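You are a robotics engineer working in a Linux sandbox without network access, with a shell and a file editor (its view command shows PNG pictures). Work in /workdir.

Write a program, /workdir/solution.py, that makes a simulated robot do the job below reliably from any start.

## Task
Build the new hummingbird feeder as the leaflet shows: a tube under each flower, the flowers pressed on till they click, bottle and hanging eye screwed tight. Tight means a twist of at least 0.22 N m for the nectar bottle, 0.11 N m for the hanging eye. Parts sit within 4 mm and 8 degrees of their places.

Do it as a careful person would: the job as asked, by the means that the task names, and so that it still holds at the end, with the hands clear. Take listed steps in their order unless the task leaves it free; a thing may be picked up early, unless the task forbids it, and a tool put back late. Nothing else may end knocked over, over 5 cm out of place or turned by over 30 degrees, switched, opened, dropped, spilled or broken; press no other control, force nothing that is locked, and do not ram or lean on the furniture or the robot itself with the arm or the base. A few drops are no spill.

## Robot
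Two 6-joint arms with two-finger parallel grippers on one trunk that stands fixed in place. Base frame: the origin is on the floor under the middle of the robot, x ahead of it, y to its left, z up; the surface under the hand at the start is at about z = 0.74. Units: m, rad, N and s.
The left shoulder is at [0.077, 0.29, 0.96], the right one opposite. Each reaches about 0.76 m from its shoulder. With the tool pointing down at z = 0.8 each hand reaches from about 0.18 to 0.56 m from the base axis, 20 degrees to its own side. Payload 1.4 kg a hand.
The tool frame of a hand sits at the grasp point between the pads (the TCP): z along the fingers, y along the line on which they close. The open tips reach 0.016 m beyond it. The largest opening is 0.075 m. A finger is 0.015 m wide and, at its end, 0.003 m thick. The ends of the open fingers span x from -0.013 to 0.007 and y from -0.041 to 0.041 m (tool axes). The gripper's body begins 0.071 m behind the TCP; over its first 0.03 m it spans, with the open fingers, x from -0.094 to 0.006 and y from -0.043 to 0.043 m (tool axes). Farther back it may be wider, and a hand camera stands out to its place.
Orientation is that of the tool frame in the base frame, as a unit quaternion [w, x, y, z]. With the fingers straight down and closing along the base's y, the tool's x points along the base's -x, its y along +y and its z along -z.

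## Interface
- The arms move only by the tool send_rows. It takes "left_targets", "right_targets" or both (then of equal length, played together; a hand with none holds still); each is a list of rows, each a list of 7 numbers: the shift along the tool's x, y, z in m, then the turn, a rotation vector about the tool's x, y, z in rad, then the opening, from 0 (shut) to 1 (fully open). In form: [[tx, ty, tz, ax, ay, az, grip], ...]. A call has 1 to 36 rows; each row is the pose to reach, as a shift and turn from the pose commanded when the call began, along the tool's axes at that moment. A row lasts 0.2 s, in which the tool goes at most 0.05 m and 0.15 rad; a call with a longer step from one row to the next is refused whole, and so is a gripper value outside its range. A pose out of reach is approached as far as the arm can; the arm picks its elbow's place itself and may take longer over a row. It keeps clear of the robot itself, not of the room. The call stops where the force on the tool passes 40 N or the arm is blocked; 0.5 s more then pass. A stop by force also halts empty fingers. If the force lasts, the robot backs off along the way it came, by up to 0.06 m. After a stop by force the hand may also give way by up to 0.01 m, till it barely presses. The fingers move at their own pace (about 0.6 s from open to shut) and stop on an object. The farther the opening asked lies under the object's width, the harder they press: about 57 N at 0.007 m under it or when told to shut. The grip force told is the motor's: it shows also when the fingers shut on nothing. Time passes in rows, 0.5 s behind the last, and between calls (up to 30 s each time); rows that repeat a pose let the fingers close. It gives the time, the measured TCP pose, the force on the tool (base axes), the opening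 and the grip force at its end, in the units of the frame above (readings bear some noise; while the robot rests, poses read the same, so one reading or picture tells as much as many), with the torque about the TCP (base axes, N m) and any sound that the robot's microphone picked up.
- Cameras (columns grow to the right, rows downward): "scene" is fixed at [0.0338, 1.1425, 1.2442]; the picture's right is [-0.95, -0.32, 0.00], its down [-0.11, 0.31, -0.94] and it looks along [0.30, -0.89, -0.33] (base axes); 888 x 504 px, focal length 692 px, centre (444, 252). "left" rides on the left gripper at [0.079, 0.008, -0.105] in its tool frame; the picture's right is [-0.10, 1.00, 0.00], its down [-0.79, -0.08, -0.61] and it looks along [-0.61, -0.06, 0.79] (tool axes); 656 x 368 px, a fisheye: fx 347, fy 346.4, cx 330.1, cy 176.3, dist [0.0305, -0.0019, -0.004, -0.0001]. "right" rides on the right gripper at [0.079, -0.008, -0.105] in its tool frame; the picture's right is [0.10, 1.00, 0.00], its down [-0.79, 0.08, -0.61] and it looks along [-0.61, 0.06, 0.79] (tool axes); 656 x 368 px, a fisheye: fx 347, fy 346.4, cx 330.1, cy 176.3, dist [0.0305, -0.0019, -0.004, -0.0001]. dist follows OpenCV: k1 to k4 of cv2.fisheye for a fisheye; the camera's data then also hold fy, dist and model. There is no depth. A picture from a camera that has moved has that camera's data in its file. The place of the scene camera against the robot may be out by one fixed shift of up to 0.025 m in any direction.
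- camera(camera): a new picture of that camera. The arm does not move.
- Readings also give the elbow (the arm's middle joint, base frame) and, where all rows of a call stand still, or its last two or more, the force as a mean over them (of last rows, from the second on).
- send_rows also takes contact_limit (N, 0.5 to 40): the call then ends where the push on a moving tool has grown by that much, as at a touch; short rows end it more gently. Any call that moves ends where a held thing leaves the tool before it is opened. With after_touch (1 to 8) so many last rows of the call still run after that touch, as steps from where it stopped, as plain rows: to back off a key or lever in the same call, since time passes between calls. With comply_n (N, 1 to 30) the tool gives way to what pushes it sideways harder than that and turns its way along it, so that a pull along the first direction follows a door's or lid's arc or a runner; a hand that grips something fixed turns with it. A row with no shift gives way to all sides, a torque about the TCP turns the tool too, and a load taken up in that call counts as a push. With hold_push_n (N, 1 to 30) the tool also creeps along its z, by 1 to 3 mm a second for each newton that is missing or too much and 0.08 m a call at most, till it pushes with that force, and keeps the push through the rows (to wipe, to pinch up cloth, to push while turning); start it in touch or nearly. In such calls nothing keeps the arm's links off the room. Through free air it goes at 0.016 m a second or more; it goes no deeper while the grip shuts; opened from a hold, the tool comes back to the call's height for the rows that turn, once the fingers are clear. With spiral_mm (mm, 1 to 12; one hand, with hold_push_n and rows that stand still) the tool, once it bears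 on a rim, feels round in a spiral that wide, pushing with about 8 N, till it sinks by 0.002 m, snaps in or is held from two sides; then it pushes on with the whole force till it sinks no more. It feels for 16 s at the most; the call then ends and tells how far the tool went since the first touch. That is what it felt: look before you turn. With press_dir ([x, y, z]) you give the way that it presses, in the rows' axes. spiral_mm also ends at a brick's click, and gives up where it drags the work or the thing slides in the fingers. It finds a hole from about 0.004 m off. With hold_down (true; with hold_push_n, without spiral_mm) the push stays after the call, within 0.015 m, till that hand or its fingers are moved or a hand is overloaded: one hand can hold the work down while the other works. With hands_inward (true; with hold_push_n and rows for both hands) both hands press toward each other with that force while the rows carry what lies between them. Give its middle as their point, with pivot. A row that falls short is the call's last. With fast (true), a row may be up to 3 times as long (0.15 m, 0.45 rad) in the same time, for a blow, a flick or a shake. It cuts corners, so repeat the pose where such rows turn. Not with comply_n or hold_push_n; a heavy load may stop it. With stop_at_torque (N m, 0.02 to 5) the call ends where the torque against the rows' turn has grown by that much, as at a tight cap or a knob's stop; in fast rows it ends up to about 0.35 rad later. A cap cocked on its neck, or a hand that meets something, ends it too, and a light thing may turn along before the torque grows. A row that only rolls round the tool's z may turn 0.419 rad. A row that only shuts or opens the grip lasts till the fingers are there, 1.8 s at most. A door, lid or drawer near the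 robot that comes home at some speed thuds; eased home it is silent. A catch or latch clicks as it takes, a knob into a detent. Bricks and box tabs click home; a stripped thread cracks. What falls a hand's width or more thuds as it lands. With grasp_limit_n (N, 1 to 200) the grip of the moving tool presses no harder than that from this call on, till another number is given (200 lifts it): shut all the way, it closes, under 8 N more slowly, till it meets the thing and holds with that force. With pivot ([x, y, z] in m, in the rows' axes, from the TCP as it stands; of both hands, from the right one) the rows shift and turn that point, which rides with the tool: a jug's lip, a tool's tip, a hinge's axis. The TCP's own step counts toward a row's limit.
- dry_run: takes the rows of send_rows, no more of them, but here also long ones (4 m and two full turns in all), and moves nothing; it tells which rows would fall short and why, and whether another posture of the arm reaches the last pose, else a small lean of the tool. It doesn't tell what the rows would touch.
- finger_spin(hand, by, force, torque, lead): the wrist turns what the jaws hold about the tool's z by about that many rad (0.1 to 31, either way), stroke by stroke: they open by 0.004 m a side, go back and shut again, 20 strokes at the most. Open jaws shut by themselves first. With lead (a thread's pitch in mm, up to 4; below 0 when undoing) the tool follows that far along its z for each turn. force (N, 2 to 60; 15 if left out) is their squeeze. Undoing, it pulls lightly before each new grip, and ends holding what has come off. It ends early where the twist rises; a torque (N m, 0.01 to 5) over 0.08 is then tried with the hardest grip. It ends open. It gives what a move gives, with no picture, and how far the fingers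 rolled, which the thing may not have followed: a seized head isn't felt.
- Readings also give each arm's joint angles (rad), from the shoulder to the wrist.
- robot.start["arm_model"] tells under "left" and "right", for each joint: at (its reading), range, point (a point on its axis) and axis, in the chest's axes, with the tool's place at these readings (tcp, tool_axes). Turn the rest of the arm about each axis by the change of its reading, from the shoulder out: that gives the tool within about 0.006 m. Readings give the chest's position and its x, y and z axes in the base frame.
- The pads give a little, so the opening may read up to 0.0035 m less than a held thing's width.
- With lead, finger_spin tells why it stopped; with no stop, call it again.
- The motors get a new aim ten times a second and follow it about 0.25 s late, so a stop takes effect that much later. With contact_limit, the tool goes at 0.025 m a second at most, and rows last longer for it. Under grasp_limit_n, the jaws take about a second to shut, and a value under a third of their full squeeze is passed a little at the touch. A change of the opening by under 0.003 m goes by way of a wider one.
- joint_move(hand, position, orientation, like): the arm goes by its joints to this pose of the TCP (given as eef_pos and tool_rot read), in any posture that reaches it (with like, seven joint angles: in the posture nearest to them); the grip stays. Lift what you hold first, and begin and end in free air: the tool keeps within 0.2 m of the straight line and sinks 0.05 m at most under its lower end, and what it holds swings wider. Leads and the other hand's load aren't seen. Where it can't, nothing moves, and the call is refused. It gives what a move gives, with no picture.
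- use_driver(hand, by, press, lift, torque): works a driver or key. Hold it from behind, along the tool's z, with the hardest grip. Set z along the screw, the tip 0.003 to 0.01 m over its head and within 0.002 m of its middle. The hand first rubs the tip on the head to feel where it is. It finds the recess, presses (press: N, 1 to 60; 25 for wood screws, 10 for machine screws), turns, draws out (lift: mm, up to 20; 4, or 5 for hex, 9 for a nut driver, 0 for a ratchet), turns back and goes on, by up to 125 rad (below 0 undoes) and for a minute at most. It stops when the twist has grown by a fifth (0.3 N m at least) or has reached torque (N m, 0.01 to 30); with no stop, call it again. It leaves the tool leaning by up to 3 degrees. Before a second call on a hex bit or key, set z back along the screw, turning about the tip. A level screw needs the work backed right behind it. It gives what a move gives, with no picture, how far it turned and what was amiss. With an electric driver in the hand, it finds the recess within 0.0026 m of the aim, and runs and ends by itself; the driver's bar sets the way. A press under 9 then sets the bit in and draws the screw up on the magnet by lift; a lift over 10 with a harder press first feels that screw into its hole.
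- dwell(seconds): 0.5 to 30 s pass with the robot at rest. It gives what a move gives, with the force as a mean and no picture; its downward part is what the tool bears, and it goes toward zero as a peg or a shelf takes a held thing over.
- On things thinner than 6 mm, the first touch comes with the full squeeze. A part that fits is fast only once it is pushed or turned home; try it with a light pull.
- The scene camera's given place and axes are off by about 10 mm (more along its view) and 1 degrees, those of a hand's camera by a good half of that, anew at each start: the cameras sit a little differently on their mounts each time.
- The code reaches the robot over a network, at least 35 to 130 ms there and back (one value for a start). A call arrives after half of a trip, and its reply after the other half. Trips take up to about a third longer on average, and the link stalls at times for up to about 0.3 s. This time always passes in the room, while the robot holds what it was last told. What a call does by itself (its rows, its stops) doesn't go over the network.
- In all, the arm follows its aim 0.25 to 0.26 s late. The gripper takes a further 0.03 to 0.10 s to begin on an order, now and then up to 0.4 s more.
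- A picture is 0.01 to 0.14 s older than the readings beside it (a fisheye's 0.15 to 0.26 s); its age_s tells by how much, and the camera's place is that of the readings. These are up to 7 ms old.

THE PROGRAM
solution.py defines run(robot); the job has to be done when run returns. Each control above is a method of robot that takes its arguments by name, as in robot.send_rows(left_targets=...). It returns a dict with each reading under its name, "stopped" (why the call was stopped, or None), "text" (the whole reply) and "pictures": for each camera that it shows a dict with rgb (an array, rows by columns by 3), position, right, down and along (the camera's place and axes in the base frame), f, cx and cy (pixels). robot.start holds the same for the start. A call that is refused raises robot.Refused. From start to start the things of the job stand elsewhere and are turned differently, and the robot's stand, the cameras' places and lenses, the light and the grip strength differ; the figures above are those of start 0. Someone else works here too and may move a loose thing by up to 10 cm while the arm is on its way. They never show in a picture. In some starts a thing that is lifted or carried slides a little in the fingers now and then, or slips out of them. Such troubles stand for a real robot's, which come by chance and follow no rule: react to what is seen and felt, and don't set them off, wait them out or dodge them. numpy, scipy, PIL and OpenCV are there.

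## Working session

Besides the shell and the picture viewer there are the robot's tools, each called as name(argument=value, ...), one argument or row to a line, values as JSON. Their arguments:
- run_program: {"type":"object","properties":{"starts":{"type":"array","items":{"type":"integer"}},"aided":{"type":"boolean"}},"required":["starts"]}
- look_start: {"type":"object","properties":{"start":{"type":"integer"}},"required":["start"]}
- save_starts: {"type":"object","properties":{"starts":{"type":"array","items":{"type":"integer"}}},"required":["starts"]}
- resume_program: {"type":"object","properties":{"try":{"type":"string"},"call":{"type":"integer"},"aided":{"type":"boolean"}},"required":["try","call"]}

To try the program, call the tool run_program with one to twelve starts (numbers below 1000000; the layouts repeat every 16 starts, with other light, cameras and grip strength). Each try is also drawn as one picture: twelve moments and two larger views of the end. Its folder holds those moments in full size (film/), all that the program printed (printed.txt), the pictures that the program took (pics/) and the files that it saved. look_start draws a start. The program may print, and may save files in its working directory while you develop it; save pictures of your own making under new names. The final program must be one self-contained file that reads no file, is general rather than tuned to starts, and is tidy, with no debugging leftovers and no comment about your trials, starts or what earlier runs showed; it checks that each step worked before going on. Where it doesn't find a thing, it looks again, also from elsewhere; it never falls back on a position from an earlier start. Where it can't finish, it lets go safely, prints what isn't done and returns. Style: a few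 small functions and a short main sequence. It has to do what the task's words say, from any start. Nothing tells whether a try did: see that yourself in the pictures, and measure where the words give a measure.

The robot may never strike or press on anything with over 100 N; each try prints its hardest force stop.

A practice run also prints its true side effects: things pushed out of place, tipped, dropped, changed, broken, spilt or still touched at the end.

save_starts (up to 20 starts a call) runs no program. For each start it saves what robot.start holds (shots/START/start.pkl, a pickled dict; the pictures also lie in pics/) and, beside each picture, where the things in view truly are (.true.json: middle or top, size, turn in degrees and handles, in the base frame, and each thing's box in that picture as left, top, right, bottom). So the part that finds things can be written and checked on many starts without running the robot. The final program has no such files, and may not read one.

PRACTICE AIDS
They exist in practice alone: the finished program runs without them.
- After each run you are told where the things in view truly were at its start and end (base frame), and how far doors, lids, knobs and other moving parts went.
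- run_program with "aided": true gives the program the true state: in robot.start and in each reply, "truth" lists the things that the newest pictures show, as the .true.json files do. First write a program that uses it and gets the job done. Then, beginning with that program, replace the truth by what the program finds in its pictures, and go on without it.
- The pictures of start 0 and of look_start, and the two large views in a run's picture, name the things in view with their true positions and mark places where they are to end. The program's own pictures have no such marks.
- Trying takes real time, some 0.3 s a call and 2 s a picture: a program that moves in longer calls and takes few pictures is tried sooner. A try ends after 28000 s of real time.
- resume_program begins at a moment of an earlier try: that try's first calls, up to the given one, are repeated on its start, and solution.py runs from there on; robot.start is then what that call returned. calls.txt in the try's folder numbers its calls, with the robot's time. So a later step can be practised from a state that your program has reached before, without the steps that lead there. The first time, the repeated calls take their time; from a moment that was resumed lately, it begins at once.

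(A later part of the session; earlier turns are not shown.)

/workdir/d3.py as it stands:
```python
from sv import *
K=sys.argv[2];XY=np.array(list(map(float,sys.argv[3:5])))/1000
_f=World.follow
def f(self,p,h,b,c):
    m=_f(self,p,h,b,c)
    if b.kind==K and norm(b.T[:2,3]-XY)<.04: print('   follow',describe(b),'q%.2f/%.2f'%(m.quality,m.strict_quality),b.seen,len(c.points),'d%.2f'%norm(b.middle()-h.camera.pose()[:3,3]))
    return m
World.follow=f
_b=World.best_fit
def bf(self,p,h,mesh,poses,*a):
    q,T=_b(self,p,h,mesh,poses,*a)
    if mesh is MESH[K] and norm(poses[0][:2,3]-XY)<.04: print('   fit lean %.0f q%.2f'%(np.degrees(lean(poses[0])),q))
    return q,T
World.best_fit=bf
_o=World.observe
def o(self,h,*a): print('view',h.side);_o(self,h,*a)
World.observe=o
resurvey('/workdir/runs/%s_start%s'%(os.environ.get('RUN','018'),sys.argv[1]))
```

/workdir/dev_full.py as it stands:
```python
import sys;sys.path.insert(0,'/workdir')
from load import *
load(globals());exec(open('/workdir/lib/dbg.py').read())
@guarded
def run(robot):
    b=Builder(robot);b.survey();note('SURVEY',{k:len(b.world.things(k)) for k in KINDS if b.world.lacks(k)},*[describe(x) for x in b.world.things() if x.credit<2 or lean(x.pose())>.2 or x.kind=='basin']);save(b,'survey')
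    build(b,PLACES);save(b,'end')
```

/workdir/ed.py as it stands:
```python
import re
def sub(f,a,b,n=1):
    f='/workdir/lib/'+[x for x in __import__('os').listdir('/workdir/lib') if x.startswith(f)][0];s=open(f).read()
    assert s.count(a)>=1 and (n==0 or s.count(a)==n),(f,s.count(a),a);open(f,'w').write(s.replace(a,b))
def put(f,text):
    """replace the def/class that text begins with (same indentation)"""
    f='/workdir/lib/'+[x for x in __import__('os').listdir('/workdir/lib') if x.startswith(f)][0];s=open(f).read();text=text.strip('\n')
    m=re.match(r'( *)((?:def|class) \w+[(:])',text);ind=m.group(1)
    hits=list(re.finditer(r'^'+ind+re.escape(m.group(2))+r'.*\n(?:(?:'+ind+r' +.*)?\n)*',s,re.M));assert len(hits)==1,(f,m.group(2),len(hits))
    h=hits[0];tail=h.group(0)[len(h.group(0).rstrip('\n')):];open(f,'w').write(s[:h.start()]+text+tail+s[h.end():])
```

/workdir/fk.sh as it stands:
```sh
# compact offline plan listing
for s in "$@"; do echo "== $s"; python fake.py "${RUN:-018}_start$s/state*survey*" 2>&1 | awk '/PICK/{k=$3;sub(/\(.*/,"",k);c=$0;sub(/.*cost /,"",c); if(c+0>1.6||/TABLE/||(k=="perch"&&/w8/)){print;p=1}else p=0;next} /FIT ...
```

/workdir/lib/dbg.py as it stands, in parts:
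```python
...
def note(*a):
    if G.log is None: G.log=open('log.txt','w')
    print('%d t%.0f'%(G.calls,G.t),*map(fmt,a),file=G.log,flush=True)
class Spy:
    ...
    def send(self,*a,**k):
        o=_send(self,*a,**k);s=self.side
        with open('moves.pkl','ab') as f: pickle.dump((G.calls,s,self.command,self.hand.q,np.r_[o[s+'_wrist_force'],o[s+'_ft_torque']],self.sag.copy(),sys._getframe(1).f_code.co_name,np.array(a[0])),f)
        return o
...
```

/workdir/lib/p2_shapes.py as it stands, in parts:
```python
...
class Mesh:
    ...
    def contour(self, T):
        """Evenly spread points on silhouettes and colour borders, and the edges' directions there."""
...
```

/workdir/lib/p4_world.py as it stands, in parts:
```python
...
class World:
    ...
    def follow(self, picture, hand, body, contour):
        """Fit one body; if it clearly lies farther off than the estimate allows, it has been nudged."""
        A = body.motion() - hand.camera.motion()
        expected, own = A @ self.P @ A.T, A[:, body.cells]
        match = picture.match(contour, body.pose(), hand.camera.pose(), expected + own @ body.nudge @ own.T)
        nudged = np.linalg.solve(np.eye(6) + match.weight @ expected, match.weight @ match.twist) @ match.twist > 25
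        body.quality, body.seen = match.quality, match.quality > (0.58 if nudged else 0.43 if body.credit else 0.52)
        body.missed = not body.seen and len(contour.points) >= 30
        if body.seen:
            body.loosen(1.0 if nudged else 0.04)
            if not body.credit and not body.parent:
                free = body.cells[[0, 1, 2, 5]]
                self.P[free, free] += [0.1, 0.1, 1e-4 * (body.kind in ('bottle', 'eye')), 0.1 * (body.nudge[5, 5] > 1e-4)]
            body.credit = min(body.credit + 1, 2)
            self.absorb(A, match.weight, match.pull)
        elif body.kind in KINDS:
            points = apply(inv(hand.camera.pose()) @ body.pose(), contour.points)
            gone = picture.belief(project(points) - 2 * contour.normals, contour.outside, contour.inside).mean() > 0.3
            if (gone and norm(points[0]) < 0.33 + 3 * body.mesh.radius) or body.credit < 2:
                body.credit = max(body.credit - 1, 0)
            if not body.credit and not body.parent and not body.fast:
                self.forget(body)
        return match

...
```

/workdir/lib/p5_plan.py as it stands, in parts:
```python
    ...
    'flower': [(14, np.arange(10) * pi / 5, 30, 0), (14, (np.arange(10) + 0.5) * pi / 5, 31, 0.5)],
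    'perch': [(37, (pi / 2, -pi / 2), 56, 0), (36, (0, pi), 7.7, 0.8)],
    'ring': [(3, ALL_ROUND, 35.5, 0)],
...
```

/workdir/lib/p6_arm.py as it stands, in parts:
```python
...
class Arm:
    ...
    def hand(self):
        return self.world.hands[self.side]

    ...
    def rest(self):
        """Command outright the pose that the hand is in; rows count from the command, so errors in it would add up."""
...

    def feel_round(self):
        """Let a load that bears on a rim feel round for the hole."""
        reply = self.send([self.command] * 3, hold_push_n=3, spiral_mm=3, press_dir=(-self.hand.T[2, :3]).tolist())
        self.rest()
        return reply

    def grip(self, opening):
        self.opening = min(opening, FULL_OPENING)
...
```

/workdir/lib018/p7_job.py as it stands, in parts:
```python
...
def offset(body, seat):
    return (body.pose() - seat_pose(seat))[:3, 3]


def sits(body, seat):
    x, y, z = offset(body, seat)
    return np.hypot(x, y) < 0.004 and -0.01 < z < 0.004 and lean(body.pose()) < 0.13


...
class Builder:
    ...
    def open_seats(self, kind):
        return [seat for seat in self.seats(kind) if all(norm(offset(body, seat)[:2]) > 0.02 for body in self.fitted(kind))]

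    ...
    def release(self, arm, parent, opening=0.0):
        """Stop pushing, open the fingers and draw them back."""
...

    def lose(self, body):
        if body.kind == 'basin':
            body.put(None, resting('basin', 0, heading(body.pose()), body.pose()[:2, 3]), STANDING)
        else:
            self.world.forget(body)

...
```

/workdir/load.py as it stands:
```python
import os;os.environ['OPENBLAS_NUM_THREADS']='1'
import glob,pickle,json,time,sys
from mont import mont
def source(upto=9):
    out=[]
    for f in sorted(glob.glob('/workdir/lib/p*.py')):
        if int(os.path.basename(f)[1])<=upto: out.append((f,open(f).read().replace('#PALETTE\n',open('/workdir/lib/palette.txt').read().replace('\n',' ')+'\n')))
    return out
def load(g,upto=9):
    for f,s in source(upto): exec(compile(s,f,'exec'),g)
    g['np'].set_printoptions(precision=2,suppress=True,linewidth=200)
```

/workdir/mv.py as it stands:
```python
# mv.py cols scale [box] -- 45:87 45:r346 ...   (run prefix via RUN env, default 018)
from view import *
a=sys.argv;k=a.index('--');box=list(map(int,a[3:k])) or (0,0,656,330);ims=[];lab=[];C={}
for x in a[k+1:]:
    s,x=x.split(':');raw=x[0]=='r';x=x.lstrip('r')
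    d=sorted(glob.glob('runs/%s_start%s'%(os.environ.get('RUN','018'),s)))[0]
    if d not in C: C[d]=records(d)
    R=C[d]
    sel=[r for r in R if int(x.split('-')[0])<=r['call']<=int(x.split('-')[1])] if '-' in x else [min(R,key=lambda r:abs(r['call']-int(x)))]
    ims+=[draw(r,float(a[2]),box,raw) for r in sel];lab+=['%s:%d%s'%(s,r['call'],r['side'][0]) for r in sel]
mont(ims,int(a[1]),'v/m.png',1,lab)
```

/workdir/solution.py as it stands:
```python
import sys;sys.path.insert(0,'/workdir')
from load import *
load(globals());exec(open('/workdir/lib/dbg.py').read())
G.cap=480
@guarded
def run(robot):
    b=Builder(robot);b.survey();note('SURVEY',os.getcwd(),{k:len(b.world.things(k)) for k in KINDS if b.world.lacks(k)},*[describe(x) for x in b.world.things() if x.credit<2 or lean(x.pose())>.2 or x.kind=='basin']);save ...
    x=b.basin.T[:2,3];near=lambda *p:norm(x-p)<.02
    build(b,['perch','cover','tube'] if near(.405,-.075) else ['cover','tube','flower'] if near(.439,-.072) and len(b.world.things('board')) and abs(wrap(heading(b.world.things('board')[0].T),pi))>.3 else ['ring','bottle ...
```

```bash
cd /workdir && grep -vE "spiral|elbow|^chest|^right|^left|^the |^\[" runs/022_start45/log.txt | cut -c1-150 | sed -n 1,75p; grep -vE "spiral|elbow|^chest|^right|^left|^the |^\[" runs/022_start32/log.txt | cut -c1-150 | awk '$1>=225 && $1<365'
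```

```text
30 t55 SURVEY /workdir/runs/022_start45 {} basin(399 -76 773 l0 h0 c2) bottle(351 -360 806 l38 h-149 c2)
30 t55 PICK bottle(351 -360 806 l38 h-149 c2) right tilt 35 w56 o75 cost 0.8 TO TABLE
41 t75   held w 54.6 [-3.3 0.4 81.5] q0.68
41 t75 SET [415.0 -515.0] lean 0 right tilt -4 r417 q3 1.06 q5 0.0 q6 -0.0
50 t90   lies bottle(420 -516 807 l0 h-30 c2)
50 t90 PICK perch(312 -463 765 l0 h91 c2) right tilt 7 w56 o75 cost 0.1 
61 t104   held w 54.7 [1.6 -0.0 46.0] q0.92
61 t104 FIT [315.0 -137.7] right tilt 5 r300 q3 2.07 q5 -0.0 q6 -0.1
69 t115   aimed [-0.1 0.2 16.9] 2.9 0.3 q0.94
70 t117   down 8.5 [-0.5 0.7 12.8]
71 t134   reply send_rows  {'the right tool went since the first touch': [-0.0001, -0.0002, 0.0]}
72 t135   stirred [-0.3 1.6 13.2]
73 t135   touched [0.4 0.5 13.8] [-0.6 0.1]
75 t137   aimed [0.6 0.4 18.8] -1.1 22.4 q0.95
76 t139   down 8.5 [1.3 0.9 6.9]
77 t141   down 0 [1.0 0.4 -2.4]
81 t145   after [0.1 -0.2 -0.7] 3.1 q0.89 True
81 t145 PICK perch(311 -424 765 l0 h91 c2) right tilt 14 w56 o75 cost 0.2 
92 t160   held w 54.7 [7.5 0.1 47.5] q0.90
92 t160 FIT [502.3 -75.0] right tilt 13 r493 q3 1.04 q5 0.1 q6 0.4
101 t174   aimed [0.3 -0.2 18.7] -0.6 15.7 q0.96
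102 t177   down 8.5 [-0.6 0.8 12.4]
103 t194   reply send_rows  {'the right tool went since the first touch': [0.0002, -0.0001, 0.0]}
104 t195   stirred [-0.4 3.5 13.2]
105 t195   touched [0.5 1.6 13.6] [-0.5 1.6]
112 t205   aimed [-0.5 -0.6 17.3] -0.6 25.6 q0.96
113 t208   down 8.5 [-0.5 -1.3 13.0]
114 t221   reply send_rows stopped in row 3 (right hand): it sank and bears again, or is held from two sides; the com {'the right tool went since the 
115 t222 MISHAP stopped in row 3 (right hand): it sank and bears again, or is held from two sides; the commanded pose is now the measured one
117 t226 FIT [430.0 23.0] right tilt 12 r489 q3 1.04 q5 -0.1 q6 -0.6
126 t237   aimed [0.8 0.0 16.6] -1.3 3.1 q0.97
127 t239   down 8.5 [0.9 1.2 6.1]
128 t241   down 0 [1.1 0.6 -3.0]
132 t246   after [0.3 -0.3 -1.1] 0.5 q0.96 True
132 t246 PICK perch(310 -380 765 l0 h91 c2) right tilt 7 w56 o75 cost 0.3 
144 t264   held w 54.9 [5.9 0.9 45.8] q0.89
144 t264 FIT [313.9 -15.3] right tilt 11 r381 q3 1.74 q5 0.2 q6 1.4
151 t276   aimed [-0.0 -0.0 18.4] 4.7 6.3 q0.95
152 t279   down 8.5 [-1.1 0.9 13.5]
153 t295   reply send_rows  {'the right tool went since the first touch': [-0.0001, -0.0003, 0.0001]}
154 t296   stirred [-1.7 3.0 14.2]
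155 t296   touched [-0.3 0.7 14.1] [0.6 0.4]
160 t302   aimed [-0.2 0.2 17.4] -0.5 2.0 q0.94
161 t305   down 8.5 [1.2 -0.6 9.5]
162 t307   down 0 [0.8 -0.5 -2.1]
166 t311   after [-0.2 -0.0 -0.8] 0.8 q0.94 True
166 t311 PICK perch(310 -328 765 l0 h91 c2) right tilt 7 w56 o75 cost 0.4 
177 t326   held w 55.1 [2.7 0.6 47.2] q0.88
177 t326 FIT [430.9 -175.1] right tilt 6 r391 q3 1.68 q5 0.1 q6 1.5
186 t338   aimed [0.0 -0.5 16.3] 1.2 10.9 q0.94
187 t340   down 8.5 [-0.3 -0.9 6.6]
188 t342   down 0 [-0.1 -0.7 -3.0]
192 t346   after [-0.2 0.2 -0.9] 2.4 q0.91 True
192 t346 PICK perch(309 -281 764 l0 h91 c2) right tilt 14 w8 o27 cost 1.0 
204 t363   held w 6.4 [7.9 0.3 46.3] q0.72
204 t363 FIT [501.7 -75.8] right tilt 14 r494 q3 1.02 q5 -0.2 q6 -1.1
211 t374   aimed [0.4 -0.2 17.1] 1.8 7.8 q0.81
212 t376   down 8.5 [0.4 -0.1 12.1]
213 t394   reply send_rows  {'the right tool went since the first touch': [0.0, 0.0, 0.0]}
214 t395   stirred [2.1 -0.5 12.6]
215 t395   touched [1.6 0.1 13.3] [-0.1 -1.6]
219 t400   aimed [0.4 0.2 18.0] 2.4 14.8 q0.81
220 t402   down 8.5 [-1.5 -0.3 12.4]
221 t420   reply send_rows  {'the right tool went since the first touch': [0.0, 0.0, 0.0]}
222 t421   stirred [0.3 -0.2 12.9]
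223 t421   touched [-0.1 0.1 13.4] [-0.1 0.1]
231 t435   aimed [0.2 -0.1 17.0] 1.8 14.8 q0.84
232 t437   down 8.5 [0.0 -0.3 12.4]
233 t455   reply send_rows  {'the right tool went since the first touch': [0.0, -0.0001, 0.0]}
234 t455   stirred [1.3 0.8 12.8]
235 t455   touched [0.9 -0.1 13.2] [0.1 -0.9]
239 t460   aimed [0.1 -0.2 16.1] 1.4 24.4 q0.83
240 t462   down 8.5 [0.2 0.1 12.8]
241 t468   reply send_rows stopped in row 3 (right hand): it sank and bears again, or is held from two sides; the com {'the right tool went since the 
242 t469 MISHAP stopped in row 3 (right hand): it sank and bears again, or is held from two sides; the commanded pose is now the measured one
226 t387 PICK tube(269 31 756 l0 h-1 c1) right tilt 7 w14 o33 cost 0.0 
237 t402   held w 12.8 [1.3 0.3 35.8] q0.69
237 t402 FIT [431.7 -113.5] right tilt 7 r413 q3 1.45 q5 0.0 q6 0.1
246 t415   aimed [0.7 -0.3 23.2] 0.2 3.6 q0.90
247 t417   down 14.0 [-0.3 -0.7 10.8]
248 t419   down 0 [-0.1 -0.5 0.8]
252 t423   after [-0.6 -0.3 -1.1] 2.0 q0.85 True
252 t423 PICK flower(424 -361 749 l0 h44 c2) right tilt 7 w30 o49 cost 0.0 
263 t437   held w 28.4 [0.5 -0.1 21.8] q0.89
263 t437 FIT [391.2 -69.6] right tilt 5 r402 q3 1.47 q5 0.0 q6 -0.0
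272 t448   aimed [0.7 -0.2 13.0] -2.8 5.1 q0.88
273 t451   reply send_rows  {'heard': 'snap'}
273 t451   down 2.5 [-0.5 -0.3 0.6]
277 t455   after [-0.6 -0.5 -0.3] 3.0 q0.89 True
277 t455 PICK flower(426 -425 749 l0 h37 c2) right tilt 7 w30 o49 cost 0.1 
288 t469   held w 28.4 [0.3 -0.1 21.4] q0.90
288 t469 FIT [420.2 -18.3] right tilt 5 r456 q3 1.08 q5 -0.0 q6 -0.5
296 t478   aimed [-0.3 0.5 12.6] -3.0 3.1 q0.80
297 t481   down 2.5 [1.0 1.0 8.5]
298 t490   reply send_rows stopped in row 3 (right hand): it sank and bears again, or is held from two sides; the com {'the right tool went since the 
299 t490 MISHAP stopped in row 3 (right hand): it sank and bears again, or is held from two sides; the commanded pose is now the measured one
301 t494 FIT [429.5 -113.5] right tilt 5 r413 q3 1.38 q5 0.0 q6 0.2
309 t507 MISHAP the basin does not show where it was
323 t534 FIT [421.4 -17.3] right tilt 5 r459 q3 1.02 q5 0.1 q6 0.4
327 t541 MISHAP the basin does not show where it was
346 t580 SET [440.0 -390.0] lean 0 right tilt 5 r390 q3 1.56 q5 0.0 q6 -0.0
347 t585   reply send_rows  {'heard': 'pop'}
360 t605 MISHAP the flower does not show where it was
```

```bash
cd /workdir && RUN=022 python d3.py 32 tube 561 -549 | grep -v "^view"; RUN=022 python mv.py 3 1 -- 32:r201 32:r3 32:r21 45:r235 45:235 45:300
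```

```text
   fit lean 0 q0.00
   fit lean 82 q0.79
   fit lean 180 q0.00
   follow tube(557 -550 747 l83 h107 c1) q0.81/0.79 True 17 d0.47
   follow tube(561 -550 743 l84 h101 c2) q0.60/0.60 True 12 d0.83
   fit lean 0 q0.00
   fit lean 82 q0.00
   fit lean 180 q0.00
   follow tube(561 -549 743 l84 h101 c2) q0.36/0.36 False 30 d0.43
```

View /workdir/v/m.png

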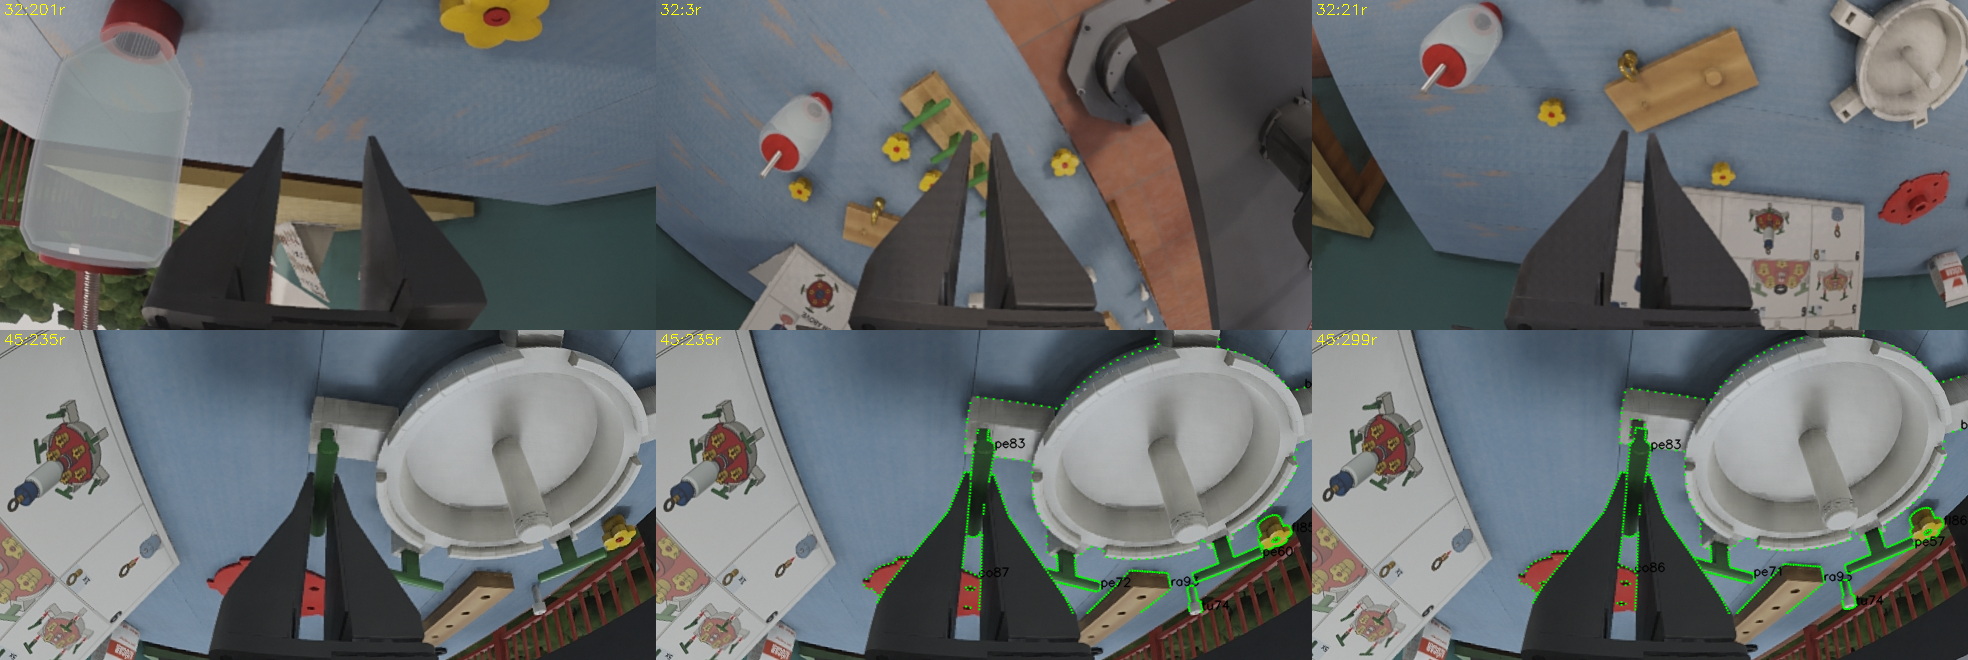

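```bash
cd /workdir && python - <<'E'
from ed import *
sub('p7','''            if offset(body, seat)[2] > height + short and not self.clicked(arm):
                note('  spiral', arm.feel_round()['text'][-300:])
                note('  stirred', offset(body, seat))
''','')
sub('p7','Lower the load, shaking it where it catches, and tell','Lower the load, gently at first, and tell')
sub('p6','''    def feel_round(self):
        """Let a load that bears on a rim feel round for the hole."""
        reply = self.send([self.command] * 3, hold_push_n=3, spiral_mm=3, press_dir=(-self.hand.T[2, :3]).tolist())
        self.rest()
        return reply

''','')
sub('p5',"(36, (0, pi), 7.7, 0.8)","(36, (0, pi), 7.7, 3)")
sub('p4',"body.credit = min(body.credit + 1, 2)","body.credit = min(body.credit + (len(contour.points) >= 20), 2) or 1")
sub('p7','''            elif body.fast and body.kind != 'basin':
                self.release(''','''            elif self.caught(arm):
                body.fast |= self.clicked(arm)
                self.release(''')
sub('p7','''    def lose(self, body):''','''    def caught(self, arm):
        """Whether lifting the load might lift the feeder with it."""
        body = arm.load
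        threaded = body.kind in TWISTS and any(sits(body, seat) for seat in self.open_seats(body.kind))
        return threaded or self.clicked(arm) or (body.fast and body is not self.basin)

    def lose(self, body):''')
E
for f in runs/0{18,19,20,21,22}*/log.txt; do awk -v f=$f '/PICK/{n++;p=$0} /MISHAP.*left the tool/{print f,n,substr(p,1,70),"|",$1,$2,$7}' $f; done;  for f in runs/0{18,21,22}*/log.txt; do awk -v f=$f '/PICK/{n++;p=$0;c=$1} /MISHAP.*(not show|not where)/{if($1-c<8)print f,n,substr(p,1,50),"|",$1,$2}' $f; done | head -30
```

```text
runs/018_start33/log.txt 18 670 t1083 PICK flower(433 -437 749 l1 h65 c2) right tilt 14 w30 o49 co | 682 t1102 12
runs/018_start39/log.txt 60 2135 t3632 PICK bottle(427 -356 769 l97 h-0 c2) right tilt -14 w56 o75 | 2147 t3649 10
runs/018_start42/log.txt 29 1344 t2117 PICK eye(326 -200 761 l0 h55 c2) right tilt 14 w5 o24 cost  | 1346 t2128 13
runs/021_start33/log.txt 1 31 t55 PICK cover(625 327 751 l0 h27 c2) left tilt 28 w38 o57 cost 0.4 | 46 t81 12
runs/018_start36/log.txt 2 59 t134 PICK cover(552 -48 751 l0 h29 c2) right ti | 61 t139
runs/018_start36/log.txt 11 1355 t2696 PICK ring(505 45 743 l0 h-30 c2) right  | 1357 t2703
runs/018_start36/log.txt 12 1367 t2733 PICK ring(505 40 743 l0 h3 c1) right ti | 1370 t2746
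runs/018_start36/log.txt 13 1380 t2775 PICK ring(506 40 743 l0 h3 c1) right ti | 1383 t2788
runs/018_start36/log.txt 14 1393 t2817 PICK ring(506 40 743 l0 h4 c1) right ti | 1396 t2830
runs/018_start36/log.txt 15 1406 t2860 PICK ring(505 45 743 l0 h5 c1) right ti | 1409 t2873
runs/018_start36/log.txt 16 1419 t2903 PICK ring(505 40 743 l0 h7 c1) right ti | 1422 t2916
runs/018_start36/log.txt 17 1434 t2950 PICK ring(505 44 743 l0 h2 c1) right ti | 1437 t2963
runs/018_start38/log.txt 14 581 t926 PICK flower(359 -111 749 l0 h90 c2) left  | 583 t931
runs/018_start38/log.txt 15 590 t949 PICK flower(377 -161 749 l0 h24 c1) right | 593 t961
runs/018_start38/log.txt 16 604 t998 PICK flower(446 -122 749 l0 h60 c1) right | 606 t1002
runs/018_start38/log.txt 17 617 t1040 PICK flower(442 -125 749 l0 h-13 c1) rig | 619 t1045
runs/018_start38/log.txt 34 932 t1631 PICK ring(238 387 743 l0 h-4 c2) left ti | 934 t1638
runs/018_start38/log.txt 35 941 t1658 PICK ring(237 386 743 l0 h-2 c1) left ti | 944 t1670
runs/018_start38/log.txt 36 951 t1690 PICK ring(237 386 743 l0 h-3 c1) left ti | 954 t1701
runs/018_start38/log.txt 37 961 t1721 PICK ring(238 386 743 l0 h-3 c1) left ti | 964 t1732
runs/018_start38/log.txt 38 971 t1753 PICK ring(237 386 743 l0 h-2 c1) left ti | 974 t1764
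runs/018_start38/log.txt 39 981 t1784 PICK ring(237 386 743 l0 h-3 c1) left ti | 984 t1796
runs/018_start38/log.txt 40 991 t1816 PICK ring(237 386 743 l0 h-2 c1) left ti | 996 t1829
runs/018_start38/log.txt 41 1003 t1850 PICK ring(237 386 743 l0 h-4 c1) left t | 1006 t1861
runs/018_start38/log.txt 42 1013 t1881 PICK ring(237 386 743 l0 h-3 c1) left t | 1016 t1892
runs/018_start38/log.txt 43 1023 t1913 PICK ring(237 386 743 l0 h-4 c1) left t | 1026 t1924
runs/018_start38/log.txt 44 1033 t1944 PICK ring(237 386 743 l0 h-3 c1) left t | 1036 t1956
runs/018_start39/log.txt 2 50 t98 PICK tube(340 -7 756 l0 h3 c2) right tilt 0 | 55 t114
runs/018_start39/log.txt 5 101 t208 PICK tube(341 -8 756 l0 h-0 c2) right til | 105 t216
runs/018_start39/log.txt 7 138 t277 PICK tube(340 -38 756 l0 h0 c2) right til | 142 t285
runs/018_start39/log.txt 8 149 t302 PICK tube(340 -38 756 l0 h-2 c2) right ti | 153 t309
runs/018_start39/log.txt 10 190 t376 PICK tube(338 -43 756 l0 h0 c2) right til | 194 t383
runs/018_start39/log.txt 12 227 t442 PICK tube(340 -38 756 l0 h0 c2) right til | 231 t449
runs/018_start39/log.txt 16 331 t619 PICK tube(340 -42 756 l0 h0 c2) right til | 335 t627
```

```bash
cd /workdir && sh fk.sh 43 34 && sed 's/^@guarded/G.cap=1600\n@guarded/' dev_full.py > solution.py
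```

```text
== 43
35 t1 PICK flower(253 -62 749 l0 h74 c2) right tilt -7 w30 o49 cost 0.6 TO TABLE
41 t1 SET [380.0 -300.0] lean 0 right tilt -7 r320 q3 1.75 q5 -0.0 q6 -0.1
47 t1 PICK tube(281 -58 746 l83 h-99 c2) right tilt 42 w14 o33 cost 3.2 
53 t1 FIT [447.2 -71.1] right tilt -41 r450 q3 1.03 q5 -0.7 q6 1.2
243 t5 PICK perch(297 -345 765 l0 h92 c2) right tilt 7 w56 o75 cost 2.2 
249 t5 FIT [434.0 -217.8] right tilt 7 r383 q3 1.76 q5 -0.2 q6 -1.4
272 t6 PICK basin(422 -115 773 l0 h60 c2) right tilt 7 w18 o37 cost 0.1 TO TABLE
279 t6 SET [400.0 -40.0] lean 0 right tilt 7 r426 q3 1.40 q5 -0.0 q6 0.1
285 t6 PICK bottle(347 -216 766 l89 h-177 c2) right tilt 21 w56 o75 cost 3.0 TO TABLE
291 t7 SET [295.0 -190.0] lean 0 right tilt -68 r256 q3 2.25 q5 -1.1 q6 0.9
490 t10 END missing {}
== 34
94 t2 PICK tube(401 245 756 l0 h-0 c2) left tilt 35 w14 o33 cost 1.9 
100 t2 FIT [518.7 -63.1] left tilt 35 r580 q3 1.19 q5 -0.2 q6 -0.2
108 t2 PICK basin(501 -16 773 l0 h3 c2) left tilt 21 w18 o37 cost 6.7 TO TABLE
114 t2 SET [395.0 -15.0] lean 0 left tilt 21 r457 q3 1.63 q5 -0.1 q6 -0.0
149 t3 PICK flower(281 -346 749 l0 h104 c2) right tilt 0 w31 o50 cost 1.7 
155 t3 FIT [412.7 -61.8] right tilt -0 r425 q3 1.15 q5 -0.0 q6 0.1
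163 t3 PICK flower(510 -487 749 l0 h58 c2) right tilt 14 w30 o49 cost 1.9 
169 t4 FIT [408.2 33.2] right tilt 14 r479 q3 1.21 q5 -0.0 q6 -0.0
275 t5 PICK bottle(608 -94 767 l90 h84 c2) right tilt -14 w56 o75 cost 4.5 TO TABLE
281 t6 SET [462.6 -266.8] lean 90 right tilt -14 r421 q3 1.98 q5 -0.2 q6 1.8
287 t6 PICK bottle(470 -200 767 l90 h84 c2) right tilt -14 w56 o75 cost 2.7 TO TABLE
293 t8 SET [445.0 -210.0] lean 0 right tilt 76 r388 q3 2.49 q5 1.0 q6 0.5
492 t10 END missing {}
```

run_program(
  starts=[34,35,38,40,42,43,37,44],
  aided=true,
)

```text
start 34: the program ran to its end; ended at 1497 s after 989 calls; force stops 0; side effects: none; picture: runs/023_start34/film.png
truly, at the start (base frame, m): feeder basin middle [0.508, -0.016, 0.773], turned -87.0 degrees; feeder cover middle [0.63, 0.326, 0.751], turned 88.0 degrees; feed tube middle [0.467, 0.138, 0.756], turned 117.0 degrees; feeder perch middle [0.343, -0.26, 0.765], turned -87.0 degrees; feed tube middle [0.524, 0.14, 0.756], turned -116.0 degrees; feeder perch middle [0.345, -0.306, 0.765], turned -87.0 degrees; feed tube middle [0.368, -0.07, 0.756], turned -170.0 degrees; feeder perch middle [0.348, -0.352, 0.765], turned -87.0 degrees; feed tube middle [0.3, -0.033, 0.756], turned -166.0 degrees; feeder perch middle [0.35, -0.398, 0.765], turned -87.0 degrees; feed tube middle [0.399, 0.243, 0.756], turned -82.0 degrees; feeder perch middle [0.352, -0.444, 0.765], turned -87.0 degrees; seal ring middle [0.307, 0.136, 0.743], turned 172.0 degrees; ant moat middle [0.465, 0.413, 0.753], turned -136.0 degrees; feeder flower middle [0.283, -0.348, 0.75], turned -21.0 degrees; feeder flower middle [0.465, -0.298, 0.75], turned 52.0 degrees
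truly, at the end (base frame, m): feeder basin middle [0.408, -0.012, 0.773], turned -84.0 degrees; feeder cover middle [0.396, -0.01, 0.779], turned 60.0 degrees; feeder perch middle [0.31, 0.039, 0.767], turned 149.0 degrees; feeder perch middle [0.503, -0.002, 0.767], turned 5.0 degrees; feeder perch middle [0.442, -0.108, 0.767], turned 113.0 degrees; feeder perch middle [0.422, 0.088, 0.767], turned 77.0 degrees; feeder perch middle [0.323, -0.082, 0.767], turned 42.0 degrees; seal ring middle [0.4, -0.012, 0.793], turned 152.0 degrees; ant moat middle [0.401, -0.013, 0.909], turned 170.0 degrees; feeder flower middle [0.362, -0.045, 0.783], turned 27.0 degrees; feeder flower middle [0.42, -0.058, 0.783], turned 69.0 degrees; feeder flower middle [0.356, 0.013, 0.783], turned 83.0 degrees; feeder flower middle [0.449, -0.007, 0.783], turned -15.0 degrees; feeder flower middle [0.41, 0.037, 0.783], turned 43.0 degrees; nectar bottle middle [0.4, -0.013, 0.864], turned 170.0 degrees; hanging eye middle [0.4, -0.013, 0.944], turned 1.0 degrees

start 35: the program ran to its end; ended at 2070 s after 1318 calls; force stops 0; side effects: none; picture: runs/023_start35/film.png
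truly, at the start (base frame, m): feeder basin middle [0.54, 0.075, 0.773], turned -85.0 degrees; feeder cover middle [0.629, 0.302, 0.751], turned -87.0 degrees; feed tube middle [0.357, 0.236, 0.756], turned 154.0 degrees; feeder perch middle [0.424, -0.116, 0.765], turned -91.0 degrees; feed tube middle [0.386, 0.106, 0.756], turned 18.0 degrees; feeder perch middle [0.424, -0.162, 0.765], turned -91.0 degrees; feed tube middle [0.489, 0.455, 0.756], turned -90.0 degrees; feeder perch middle [0.423, -0.208, 0.765], turned -91.0 degrees; feed tube middle [0.575, 0.477, 0.756], turned -113.0 degrees; feeder perch middle [0.423, -0.254, 0.765], turned -91.0 degrees; feed tube middle [0.502, 0.255, 0.756], turned 64.0 degrees; feeder perch middle [0.422, -0.3, 0.765], turned -91.0 degrees; seal ring middle [0.351, 0.366, 0.743], turned 115.0 degrees; ant moat middle [0.525, 0.541, 0.753], turned 36.0 degrees; feeder flower middle [0.539, -0.293, 0.75], turned 62.0 degrees; feeder flower middle [0.693, 0.088, 0.75], turned 0.0 degrees
truly, at the end (base frame, m): feeder basin middle [0.541, 0.074, 0.773], turned -84.0 degrees; feeder cover middle [0.536, 0.074, 0.779], turned -83.0 degrees; feeder perch middle [0.456, 0.003, 0.767], turned -138.0 degrees; feeder perch middle [0.555, 0.175, 0.767], turned -102.0 degrees; feeder perch middle [0.443, 0.125, 0.767], turned -30.0 degrees; feeder perch middle [0.636, 0.085, 0.767], turned -172.0 degrees; feeder perch middle [0.576, -0.022, 0.767], turned -68.0 degrees; seal ring middle [0.534, 0.072, 0.793], turned 108.0 degrees; ant moat middle [0.533, 0.072, 0.909], turned -7.0 degrees; feeder flower middle [0.553, 0.028, 0.783], turned 56.0 degrees; feeder flower middle [0.582, 0.08, 0.783], turned 56.0 degrees; feeder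 flower middle [0.489, 0.098, 0.784], turned 121.0 degrees; feeder flower middle [0.496, 0.04, 0.783], turned -133.0 degrees; feeder flower middle [0.542, 0.123, 0.783], turned 141.0 degrees; nectar bottle middle [0.533, 0.073, 0.864], turned -148.0 degrees; hanging eye middle [0.533, 0.073, 0.944], turned 86.0 degrees

start 38: the program ran to its end; ended at 1865 s after 1165 calls; force stops 0; side effects: none; picture: runs/023_start38/film.png
truly, at the start (base frame, m): feeder basin middle [0.461, 0.042, 0.773], turned -171.0 degrees; feeder cover middle [0.71, 0.386, 0.751], turned -172.0 degrees; feed tube middle [0.413, 0.38, 0.756], turned 32.0 degrees; feeder perch middle [0.314, -0.169, 0.765], turned -93.0 degrees; feed tube middle [0.251, 0.229, 0.756], turned 74.0 degrees; feeder perch middle [0.312, -0.215, 0.765], turned -93.0 degrees; feed tube middle [0.25, 0.167, 0.756], turned -151.0 degrees; feeder perch middle [0.309, -0.261, 0.765], turned -93.0 degrees; feed tube middle [0.239, 0.291, 0.756], turned -58.0 degrees; feeder perch middle [0.306, -0.307, 0.765], turned -93.0 degrees; feed tube middle [0.492, 0.19, 0.756], turned 46.0 degrees; feeder perch middle [0.304, -0.352, 0.765], turned -93.0 degrees; seal ring middle [0.235, 0.387, 0.743], turned -110.0 degrees; ant moat middle [0.419, 0.454, 0.753], turned -88.0 degrees; feeder flower middle [0.442, -0.168, 0.75], turned -180.0 degrees; feeder flower middle [0.257, 0.093, 0.75], turned -131.0 degrees
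truly, at the end (base frame, m): feeder basin middle [0.461, 0.043, 0.773], turned -172.0 degrees; feeder cover middle [0.459, 0.047, 0.779], turned -172.0 degrees; feeder perch middle [0.388, 0.126, 0.767], turned -46.0 degrees; feeder perch middle [0.366, 0.005, 0.767], turned -154.0 degrees; feeder perch middle [0.474, -0.053, 0.767], turned -82.0 degrees; feeder perch middle [0.509, 0.142, 0.767], turned -119.0 degrees; feeder perch middle [0.562, 0.032, 0.767], turned -10.0 degrees; seal ring middle [0.459, 0.051, 0.793], turned -13.0 degrees; ant moat middle [0.459, 0.051, 0.909], turned -144.0 degrees; feeder flower middle [0.483, 0.094, 0.783], turned -174.0 degrees; feeder flower middle [0.414, 0.029, 0.783], turned 167.0 degrees; feeder flower middle [0.424, 0.087, 0.783], turned -175.0 degrees; feeder flower middle [0.508, 0.041, 0.783], turned 170.0 degrees; feeder flower middle [0.465, 0.001, 0.783], turned 155.0 degrees; nectar bottle middle [0.46, 0.051, 0.864], turned -158.0 degrees; hanging eye middle [0.46, 0.051, 0.944], turned -152.0 degrees

start 40: the program ran to its end; ended at 1880 s after 934 calls; force stops 0; side effects: none; picture: runs/023_start40/film.png
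truly, at the start (base frame, m): feeder basin middle [0.355, 0.036, 0.773], turned -81.0 degrees; feeder cover middle [0.421, 0.268, 0.751], turned 2.0 degrees; feed tube middle [0.198, 0.375, 0.756], turned 166.0 degrees; feeder perch middle [0.269, -0.136, 0.765], turned -81.0 degrees; feed tube middle [0.217, 0.248, 0.756], turned -156.0 degrees; feeder perch middle [0.276, -0.181, 0.765], turned -81.0 degrees; feed tube middle [0.489, 0.468, 0.756], turned 94.0 degrees; feeder perch middle [0.283, -0.227, 0.765], turned -81.0 degrees; feed tube middle [0.556, 0.353, 0.756], turned 153.0 degrees; feeder perch middle [0.29, -0.272, 0.765], turned -81.0 degrees; feed tube middle [0.367, 0.399, 0.756], turned 171.0 degrees; feeder perch middle [0.297, -0.318, 0.765], turned -81.0 degrees; seal ring middle [0.34, 0.448, 0.743], turned 84.0 degrees; ant moat middle [0.418, 0.484, 0.753], turned 98.0 degrees; feeder flower middle [0.206, -0.184, 0.75], turned 132.0 degrees; feeder flower middle [0.192, -0.024, 0.75], turned 32.0 degrees
truly, at the end (base frame, m): feeder basin middle [0.355, 0.036, 0.773], turned -81.0 degrees; feeder cover middle [0.348, 0.04, 0.779], turned -10.0 degrees; feeder perch middle [0.269, -0.136, 0.765], turned -81.0 degrees; feeder perch middle [0.276, -0.181, 0.765], turned -81.0 degrees; feeder perch middle [0.283, -0.227, 0.765], turned -81.0 degrees; feed tube middle [0.397, 0.044, 0.767], turned 100.0 degrees; feeder perch middle [0.29, -0.272, 0.765], turned -81.0 degrees; feeder perch middle [0.297, -0.318, 0.765], turned -81.0 degrees; seal ring middle [0.34, 0.448, 0.743], turned 84.0 degrees; ant moat middle [0.418, 0.484, 0.753], turned 98.0 degrees; feeder flower middle [0.206, -0.184, 0.75], turned 132.0 degrees; feeder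 flower middle [0.192, -0.024, 0.75], turned 32.0 degrees; feeder flower middle [0.37, -0.009, 0.783], turned -142.0 degrees; feeder flower middle [0.312, 0.001, 0.783], turned 48.0 degrees; feeder flower middle [0.303, 0.059, 0.783], turned -52.0 degrees; nectar bottle middle [0.461, -0.356, 0.807], turned 96.0 degrees

start 42: the program ran to its end; ended at 1639 s after 1063 calls; force stops 0; side effects: none; picture: runs/023_start42/film.png
truly, at the start (base frame, m): feeder basin middle [0.483, -0.15, 0.773], turned -91.0 degrees; feeder cover middle [0.595, 0.084, 0.751], turned -84.0 degrees; feed tube middle [0.435, 0.0, 0.756], turned 150.0 degrees; feeder perch middle [0.36, -0.313, 0.765], turned -87.0 degrees; feed tube middle [0.45, 0.146, 0.756], turned 67.0 degrees; feeder perch middle [0.363, -0.359, 0.765], turned -87.0 degrees; feed tube middle [0.325, -0.088, 0.756], turned 60.0 degrees; feeder perch middle [0.365, -0.405, 0.765], turned -87.0 degrees; feed tube middle [0.655, -0.123, 0.756], turned 14.0 degrees; feeder perch middle [0.367, -0.451, 0.765], turned -87.0 degrees; feed tube middle [0.638, 0.28, 0.756], turned 87.0 degrees; feeder perch middle [0.369, -0.497, 0.765], turned -87.0 degrees; seal ring middle [0.693, 0.355, 0.743], turned 40.0 degrees; ant moat middle [0.766, 0.159, 0.753], turned -43.0 degrees; feeder flower middle [0.297, -0.322, 0.75], turned -16.0 degrees; feeder flower middle [0.627, -0.209, 0.75], turned 167.0 degrees
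truly, at the end (base frame, m): feeder basin middle [0.484, -0.151, 0.773], turned -92.0 degrees; feeder cover middle [0.479, -0.15, 0.779], turned -92.0 degrees; feeder perch middle [0.504, -0.25, 0.767], turned -74.0 degrees; feeder perch middle [0.511, -0.053, 0.767], turned 70.0 degrees; feeder perch middle [0.393, -0.087, 0.767], turned -38.0 degrees; feeder perch middle [0.39, -0.209, 0.767], turned 34.0 degrees; feeder perch middle [0.579, -0.154, 0.767], turned -1.0 degrees; seal ring middle [0.476, -0.149, 0.793], turned 8.0 degrees; ant moat middle [0.475, -0.15, 0.909], turned -79.0 degrees; feeder flower middle [0.435, -0.12, 0.783], turned -12.0 degrees; feeder flower middle [0.434, -0.179, 0.783], turned 163.0 degrees; feeder flower middle [0.525, -0.152, 0.783], turned 167.0 degrees; feeder flower middle [0.492, -0.103, 0.783], turned -167.0 degrees; feeder flower middle [0.489, -0.198, 0.783], turned 167.0 degrees; nectar bottle middle [0.476, -0.15, 0.864], turned 38.0 degrees; hanging eye middle [0.476, -0.15, 0.944], turned -26.0 degrees

start 43: the program ran to its end; ended at 1462 s after 916 calls; force stops 0; side effects: none; picture: runs/023_start43/film.png
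truly, at the start (base frame, m): feeder basin middle [0.429, -0.116, 0.773], turned -101.0 degrees; feeder cover middle [0.413, 0.125, 0.751], turned -7.0 degrees; feed tube middle [0.19, -0.079, 0.756], turned -163.0 degrees; feeder perch middle [0.297, -0.345, 0.765], turned -88.0 degrees; feed tube middle [0.224, 0.131, 0.756], turned 93.0 degrees; feeder perch middle [0.299, -0.391, 0.765], turned -88.0 degrees; feed tube middle [0.229, -0.121, 0.756], turned -174.0 degrees; feeder perch middle [0.301, -0.437, 0.765], turned -88.0 degrees; feed tube middle [0.28, -0.058, 0.746], turned -137.0 degrees; feeder perch middle [0.302, -0.483, 0.765], turned -88.0 degrees; feed tube middle [0.224, -0.293, 0.756], turned 155.0 degrees; feeder perch middle [0.304, -0.529, 0.765], turned -87.0 degrees; seal ring middle [0.37, 0.327, 0.743], turned -159.0 degrees; ant moat middle [0.566, 0.344, 0.753], turned -132.0 degrees; feeder flower middle [0.253, -0.062, 0.75], turned 164.0 degrees; feeder flower middle [0.292, -0.275, 0.75], turned 150.0 degrees
truly, at the end (base frame, m): feeder basin middle [0.427, -0.121, 0.773], turned -104.0 degrees; feeder cover middle [0.421, -0.116, 0.779], turned -32.0 degrees; feeder perch middle [0.323, -0.158, 0.767], turned 22.0 degrees; feeder perch middle [0.427, -0.223, 0.767], turned -86.0 degrees; feeder perch middle [0.352, -0.04, 0.767], turned -50.0 degrees; feeder perch middle [0.52, -0.144, 0.767], turned -14.0 degrees; feeder perch middle [0.475, -0.031, 0.767], turned 59.0 degrees; seal ring middle [0.419, -0.119, 0.793], turned 137.0 degrees; ant moat middle [0.42, -0.118, 0.909], turned -179.0 degrees; feeder flower middle [0.422, -0.169, 0.783], turned 163.0 degrees; feeder flower middle [0.386, -0.081, 0.783], turned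 163.0 degrees; feeder flower middle [0.467, -0.131, 0.783], turned -41.0 degrees; feeder flower middle [0.445, -0.077, 0.783], turned 167.0 degrees; feeder flower middle [0.372, -0.138, 0.783], turned 167.0 degrees; nectar bottle middle [0.42, -0.119, 0.864], turned 117.0 degrees; hanging eye middle [0.42, -0.119, 0.944], turned -7.0 degrees

start 37: the program ran to its end; ended at 1487 s after 955 calls; force stops 0; side effects: none; picture: runs/023_start37/film.png
truly, at the start (base frame, m): feeder basin middle [0.39, -0.134, 0.773], turned 2.0 degrees; feeder cover middle [0.507, 0.114, 0.751], turned -106.0 degrees; feed tube middle [0.377, 0.067, 0.756], turned 147.0 degrees; feeder perch middle [0.301, -0.296, 0.765], turned -87.0 degrees; feed tube middle [0.453, 0.289, 0.756], turned 145.0 degrees; feeder perch middle [0.303, -0.342, 0.765], turned -87.0 degrees; feed tube middle [0.248, -0.075, 0.756], turned -11.0 degrees; feeder perch middle [0.306, -0.388, 0.765], turned -87.0 degrees; feed tube middle [0.369, 0.175, 0.756], turned -111.0 degrees; feeder perch middle [0.309, -0.434, 0.765], turned -87.0 degrees; feed tube middle [0.272, 0.184, 0.756], turned 70.0 degrees; feeder perch middle [0.311, -0.48, 0.765], turned -87.0 degrees; seal ring middle [0.335, 0.35, 0.743], turned -24.0 degrees; ant moat middle [0.705, 0.155, 0.753], turned 146.0 degrees; feeder flower middle [0.381, -0.378, 0.75], turned -74.0 degrees; feeder flower middle [0.561, -0.048, 0.75], turned -130.0 degrees
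truly, at the end (base frame, m): feeder basin middle [0.39, -0.132, 0.773], turned 2.0 degrees; feeder cover middle [0.392, -0.142, 0.779], turned -143.0 degrees; feeder perch middle [0.453, -0.222, 0.767], turned 127.0 degrees; feeder perch middle [0.29, -0.111, 0.767], turned -16.0 degrees; feeder perch middle [0.387, -0.037, 0.767], turned 92.0 degrees; feeder perch middle [0.331, -0.226, 0.767], turned 56.0 degrees; feeder perch middle [0.488, -0.105, 0.767], turned 20.0 degrees; seal ring middle [0.39, -0.139, 0.793], turned -98.0 degrees; ant moat middle [0.389, -0.14, 0.909], turned 158.0 degrees; feeder flower middle [0.389, -0.089, 0.783], turned -31.0 degrees; feeder flower middle [0.42, -0.179, 0.783], turned -117.0 degrees; feeder flower middle [0.342, -0.125, 0.783], turned 43.0 degrees; feeder flower middle [0.437, -0.123, 0.783], turned 29.0 degrees; feeder flower middle [0.361, -0.18, 0.783], turned -91.0 degrees; nectar bottle middle [0.39, -0.14, 0.864], turned 98.0 degrees; hanging eye middle [0.39, -0.14, 0.944], turned 176.0 degrees

start 44: the program ran to its end; ended at 1413 s after 900 calls; force stops 0; side effects: none; picture: runs/023_start44/film.png
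truly, at the start (base frame, m): feeder basin middle [0.438, -0.08, 0.773], turned -90.0 degrees; feeder cover middle [0.511, 0.145, 0.751], turned -86.0 degrees; feed tube middle [0.251, 0.041, 0.756], turned 149.0 degrees; feeder perch middle [0.31, -0.263, 0.765], turned -90.0 degrees; feed tube middle [0.395, 0.206, 0.756], turned -84.0 degrees; feeder perch middle [0.31, -0.309, 0.765], turned -90.0 degrees; feed tube middle [0.394, 0.25, 0.756], turned -26.0 degrees; feeder perch middle [0.31, -0.355, 0.765], turned -90.0 degrees; feed tube middle [0.3, -0.08, 0.756], turned -151.0 degrees; feeder perch middle [0.31, -0.401, 0.765], turned -90.0 degrees; feed tube middle [0.435, 0.263, 0.756], turned -66.0 degrees; feeder perch middle [0.31, -0.447, 0.765], turned -90.0 degrees; seal ring middle [0.58, 0.272, 0.743], turned -93.0 degrees; ant moat middle [0.372, 0.354, 0.753], turned -7.0 degrees; feeder flower middle [0.233, -0.424, 0.75], turned 144.0 degrees; feeder flower middle [0.243, -0.128, 0.75], turned -107.0 degrees
truly, at the end (base frame, m): feeder basin middle [0.438, -0.08, 0.773], turned -90.0 degrees; feeder cover middle [0.433, -0.079, 0.779], turned -91.0 degrees; feeder perch middle [0.346, -0.019, 0.767], turned 144.0 degrees; feeder perch middle [0.461, -0.179, 0.767], turned -72.0 degrees; feeder perch middle [0.534, -0.08, 0.767], turned 0.0 degrees; feeder perch middle [0.463, 0.018, 0.767], turned 72.0 degrees; feeder perch middle [0.346, -0.141, 0.767], turned 35.0 degrees; seal ring middle [0.43, -0.081, 0.793], turned -110.0 degrees; ant moat middle [0.43, -0.08, 0.909], turned -57.0 degrees; feeder flower middle [0.446, -0.032, 0.783], turned -45.0 degrees; feeder flower middle [0.39, -0.049, 0.783], turned -156.0 degrees; feeder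 flower middle [0.389, -0.108, 0.783], turned 135.0 degrees; feeder flower middle [0.445, -0.127, 0.783], turned -150.0 degrees; feeder flower middle [0.48, -0.08, 0.783], turned -150.0 degrees; nectar bottle middle [0.43, -0.08, 0.864], turned 41.0 degrees; hanging eye middle [0.43, -0.08, 0.944], turned -105.0 degrees
```

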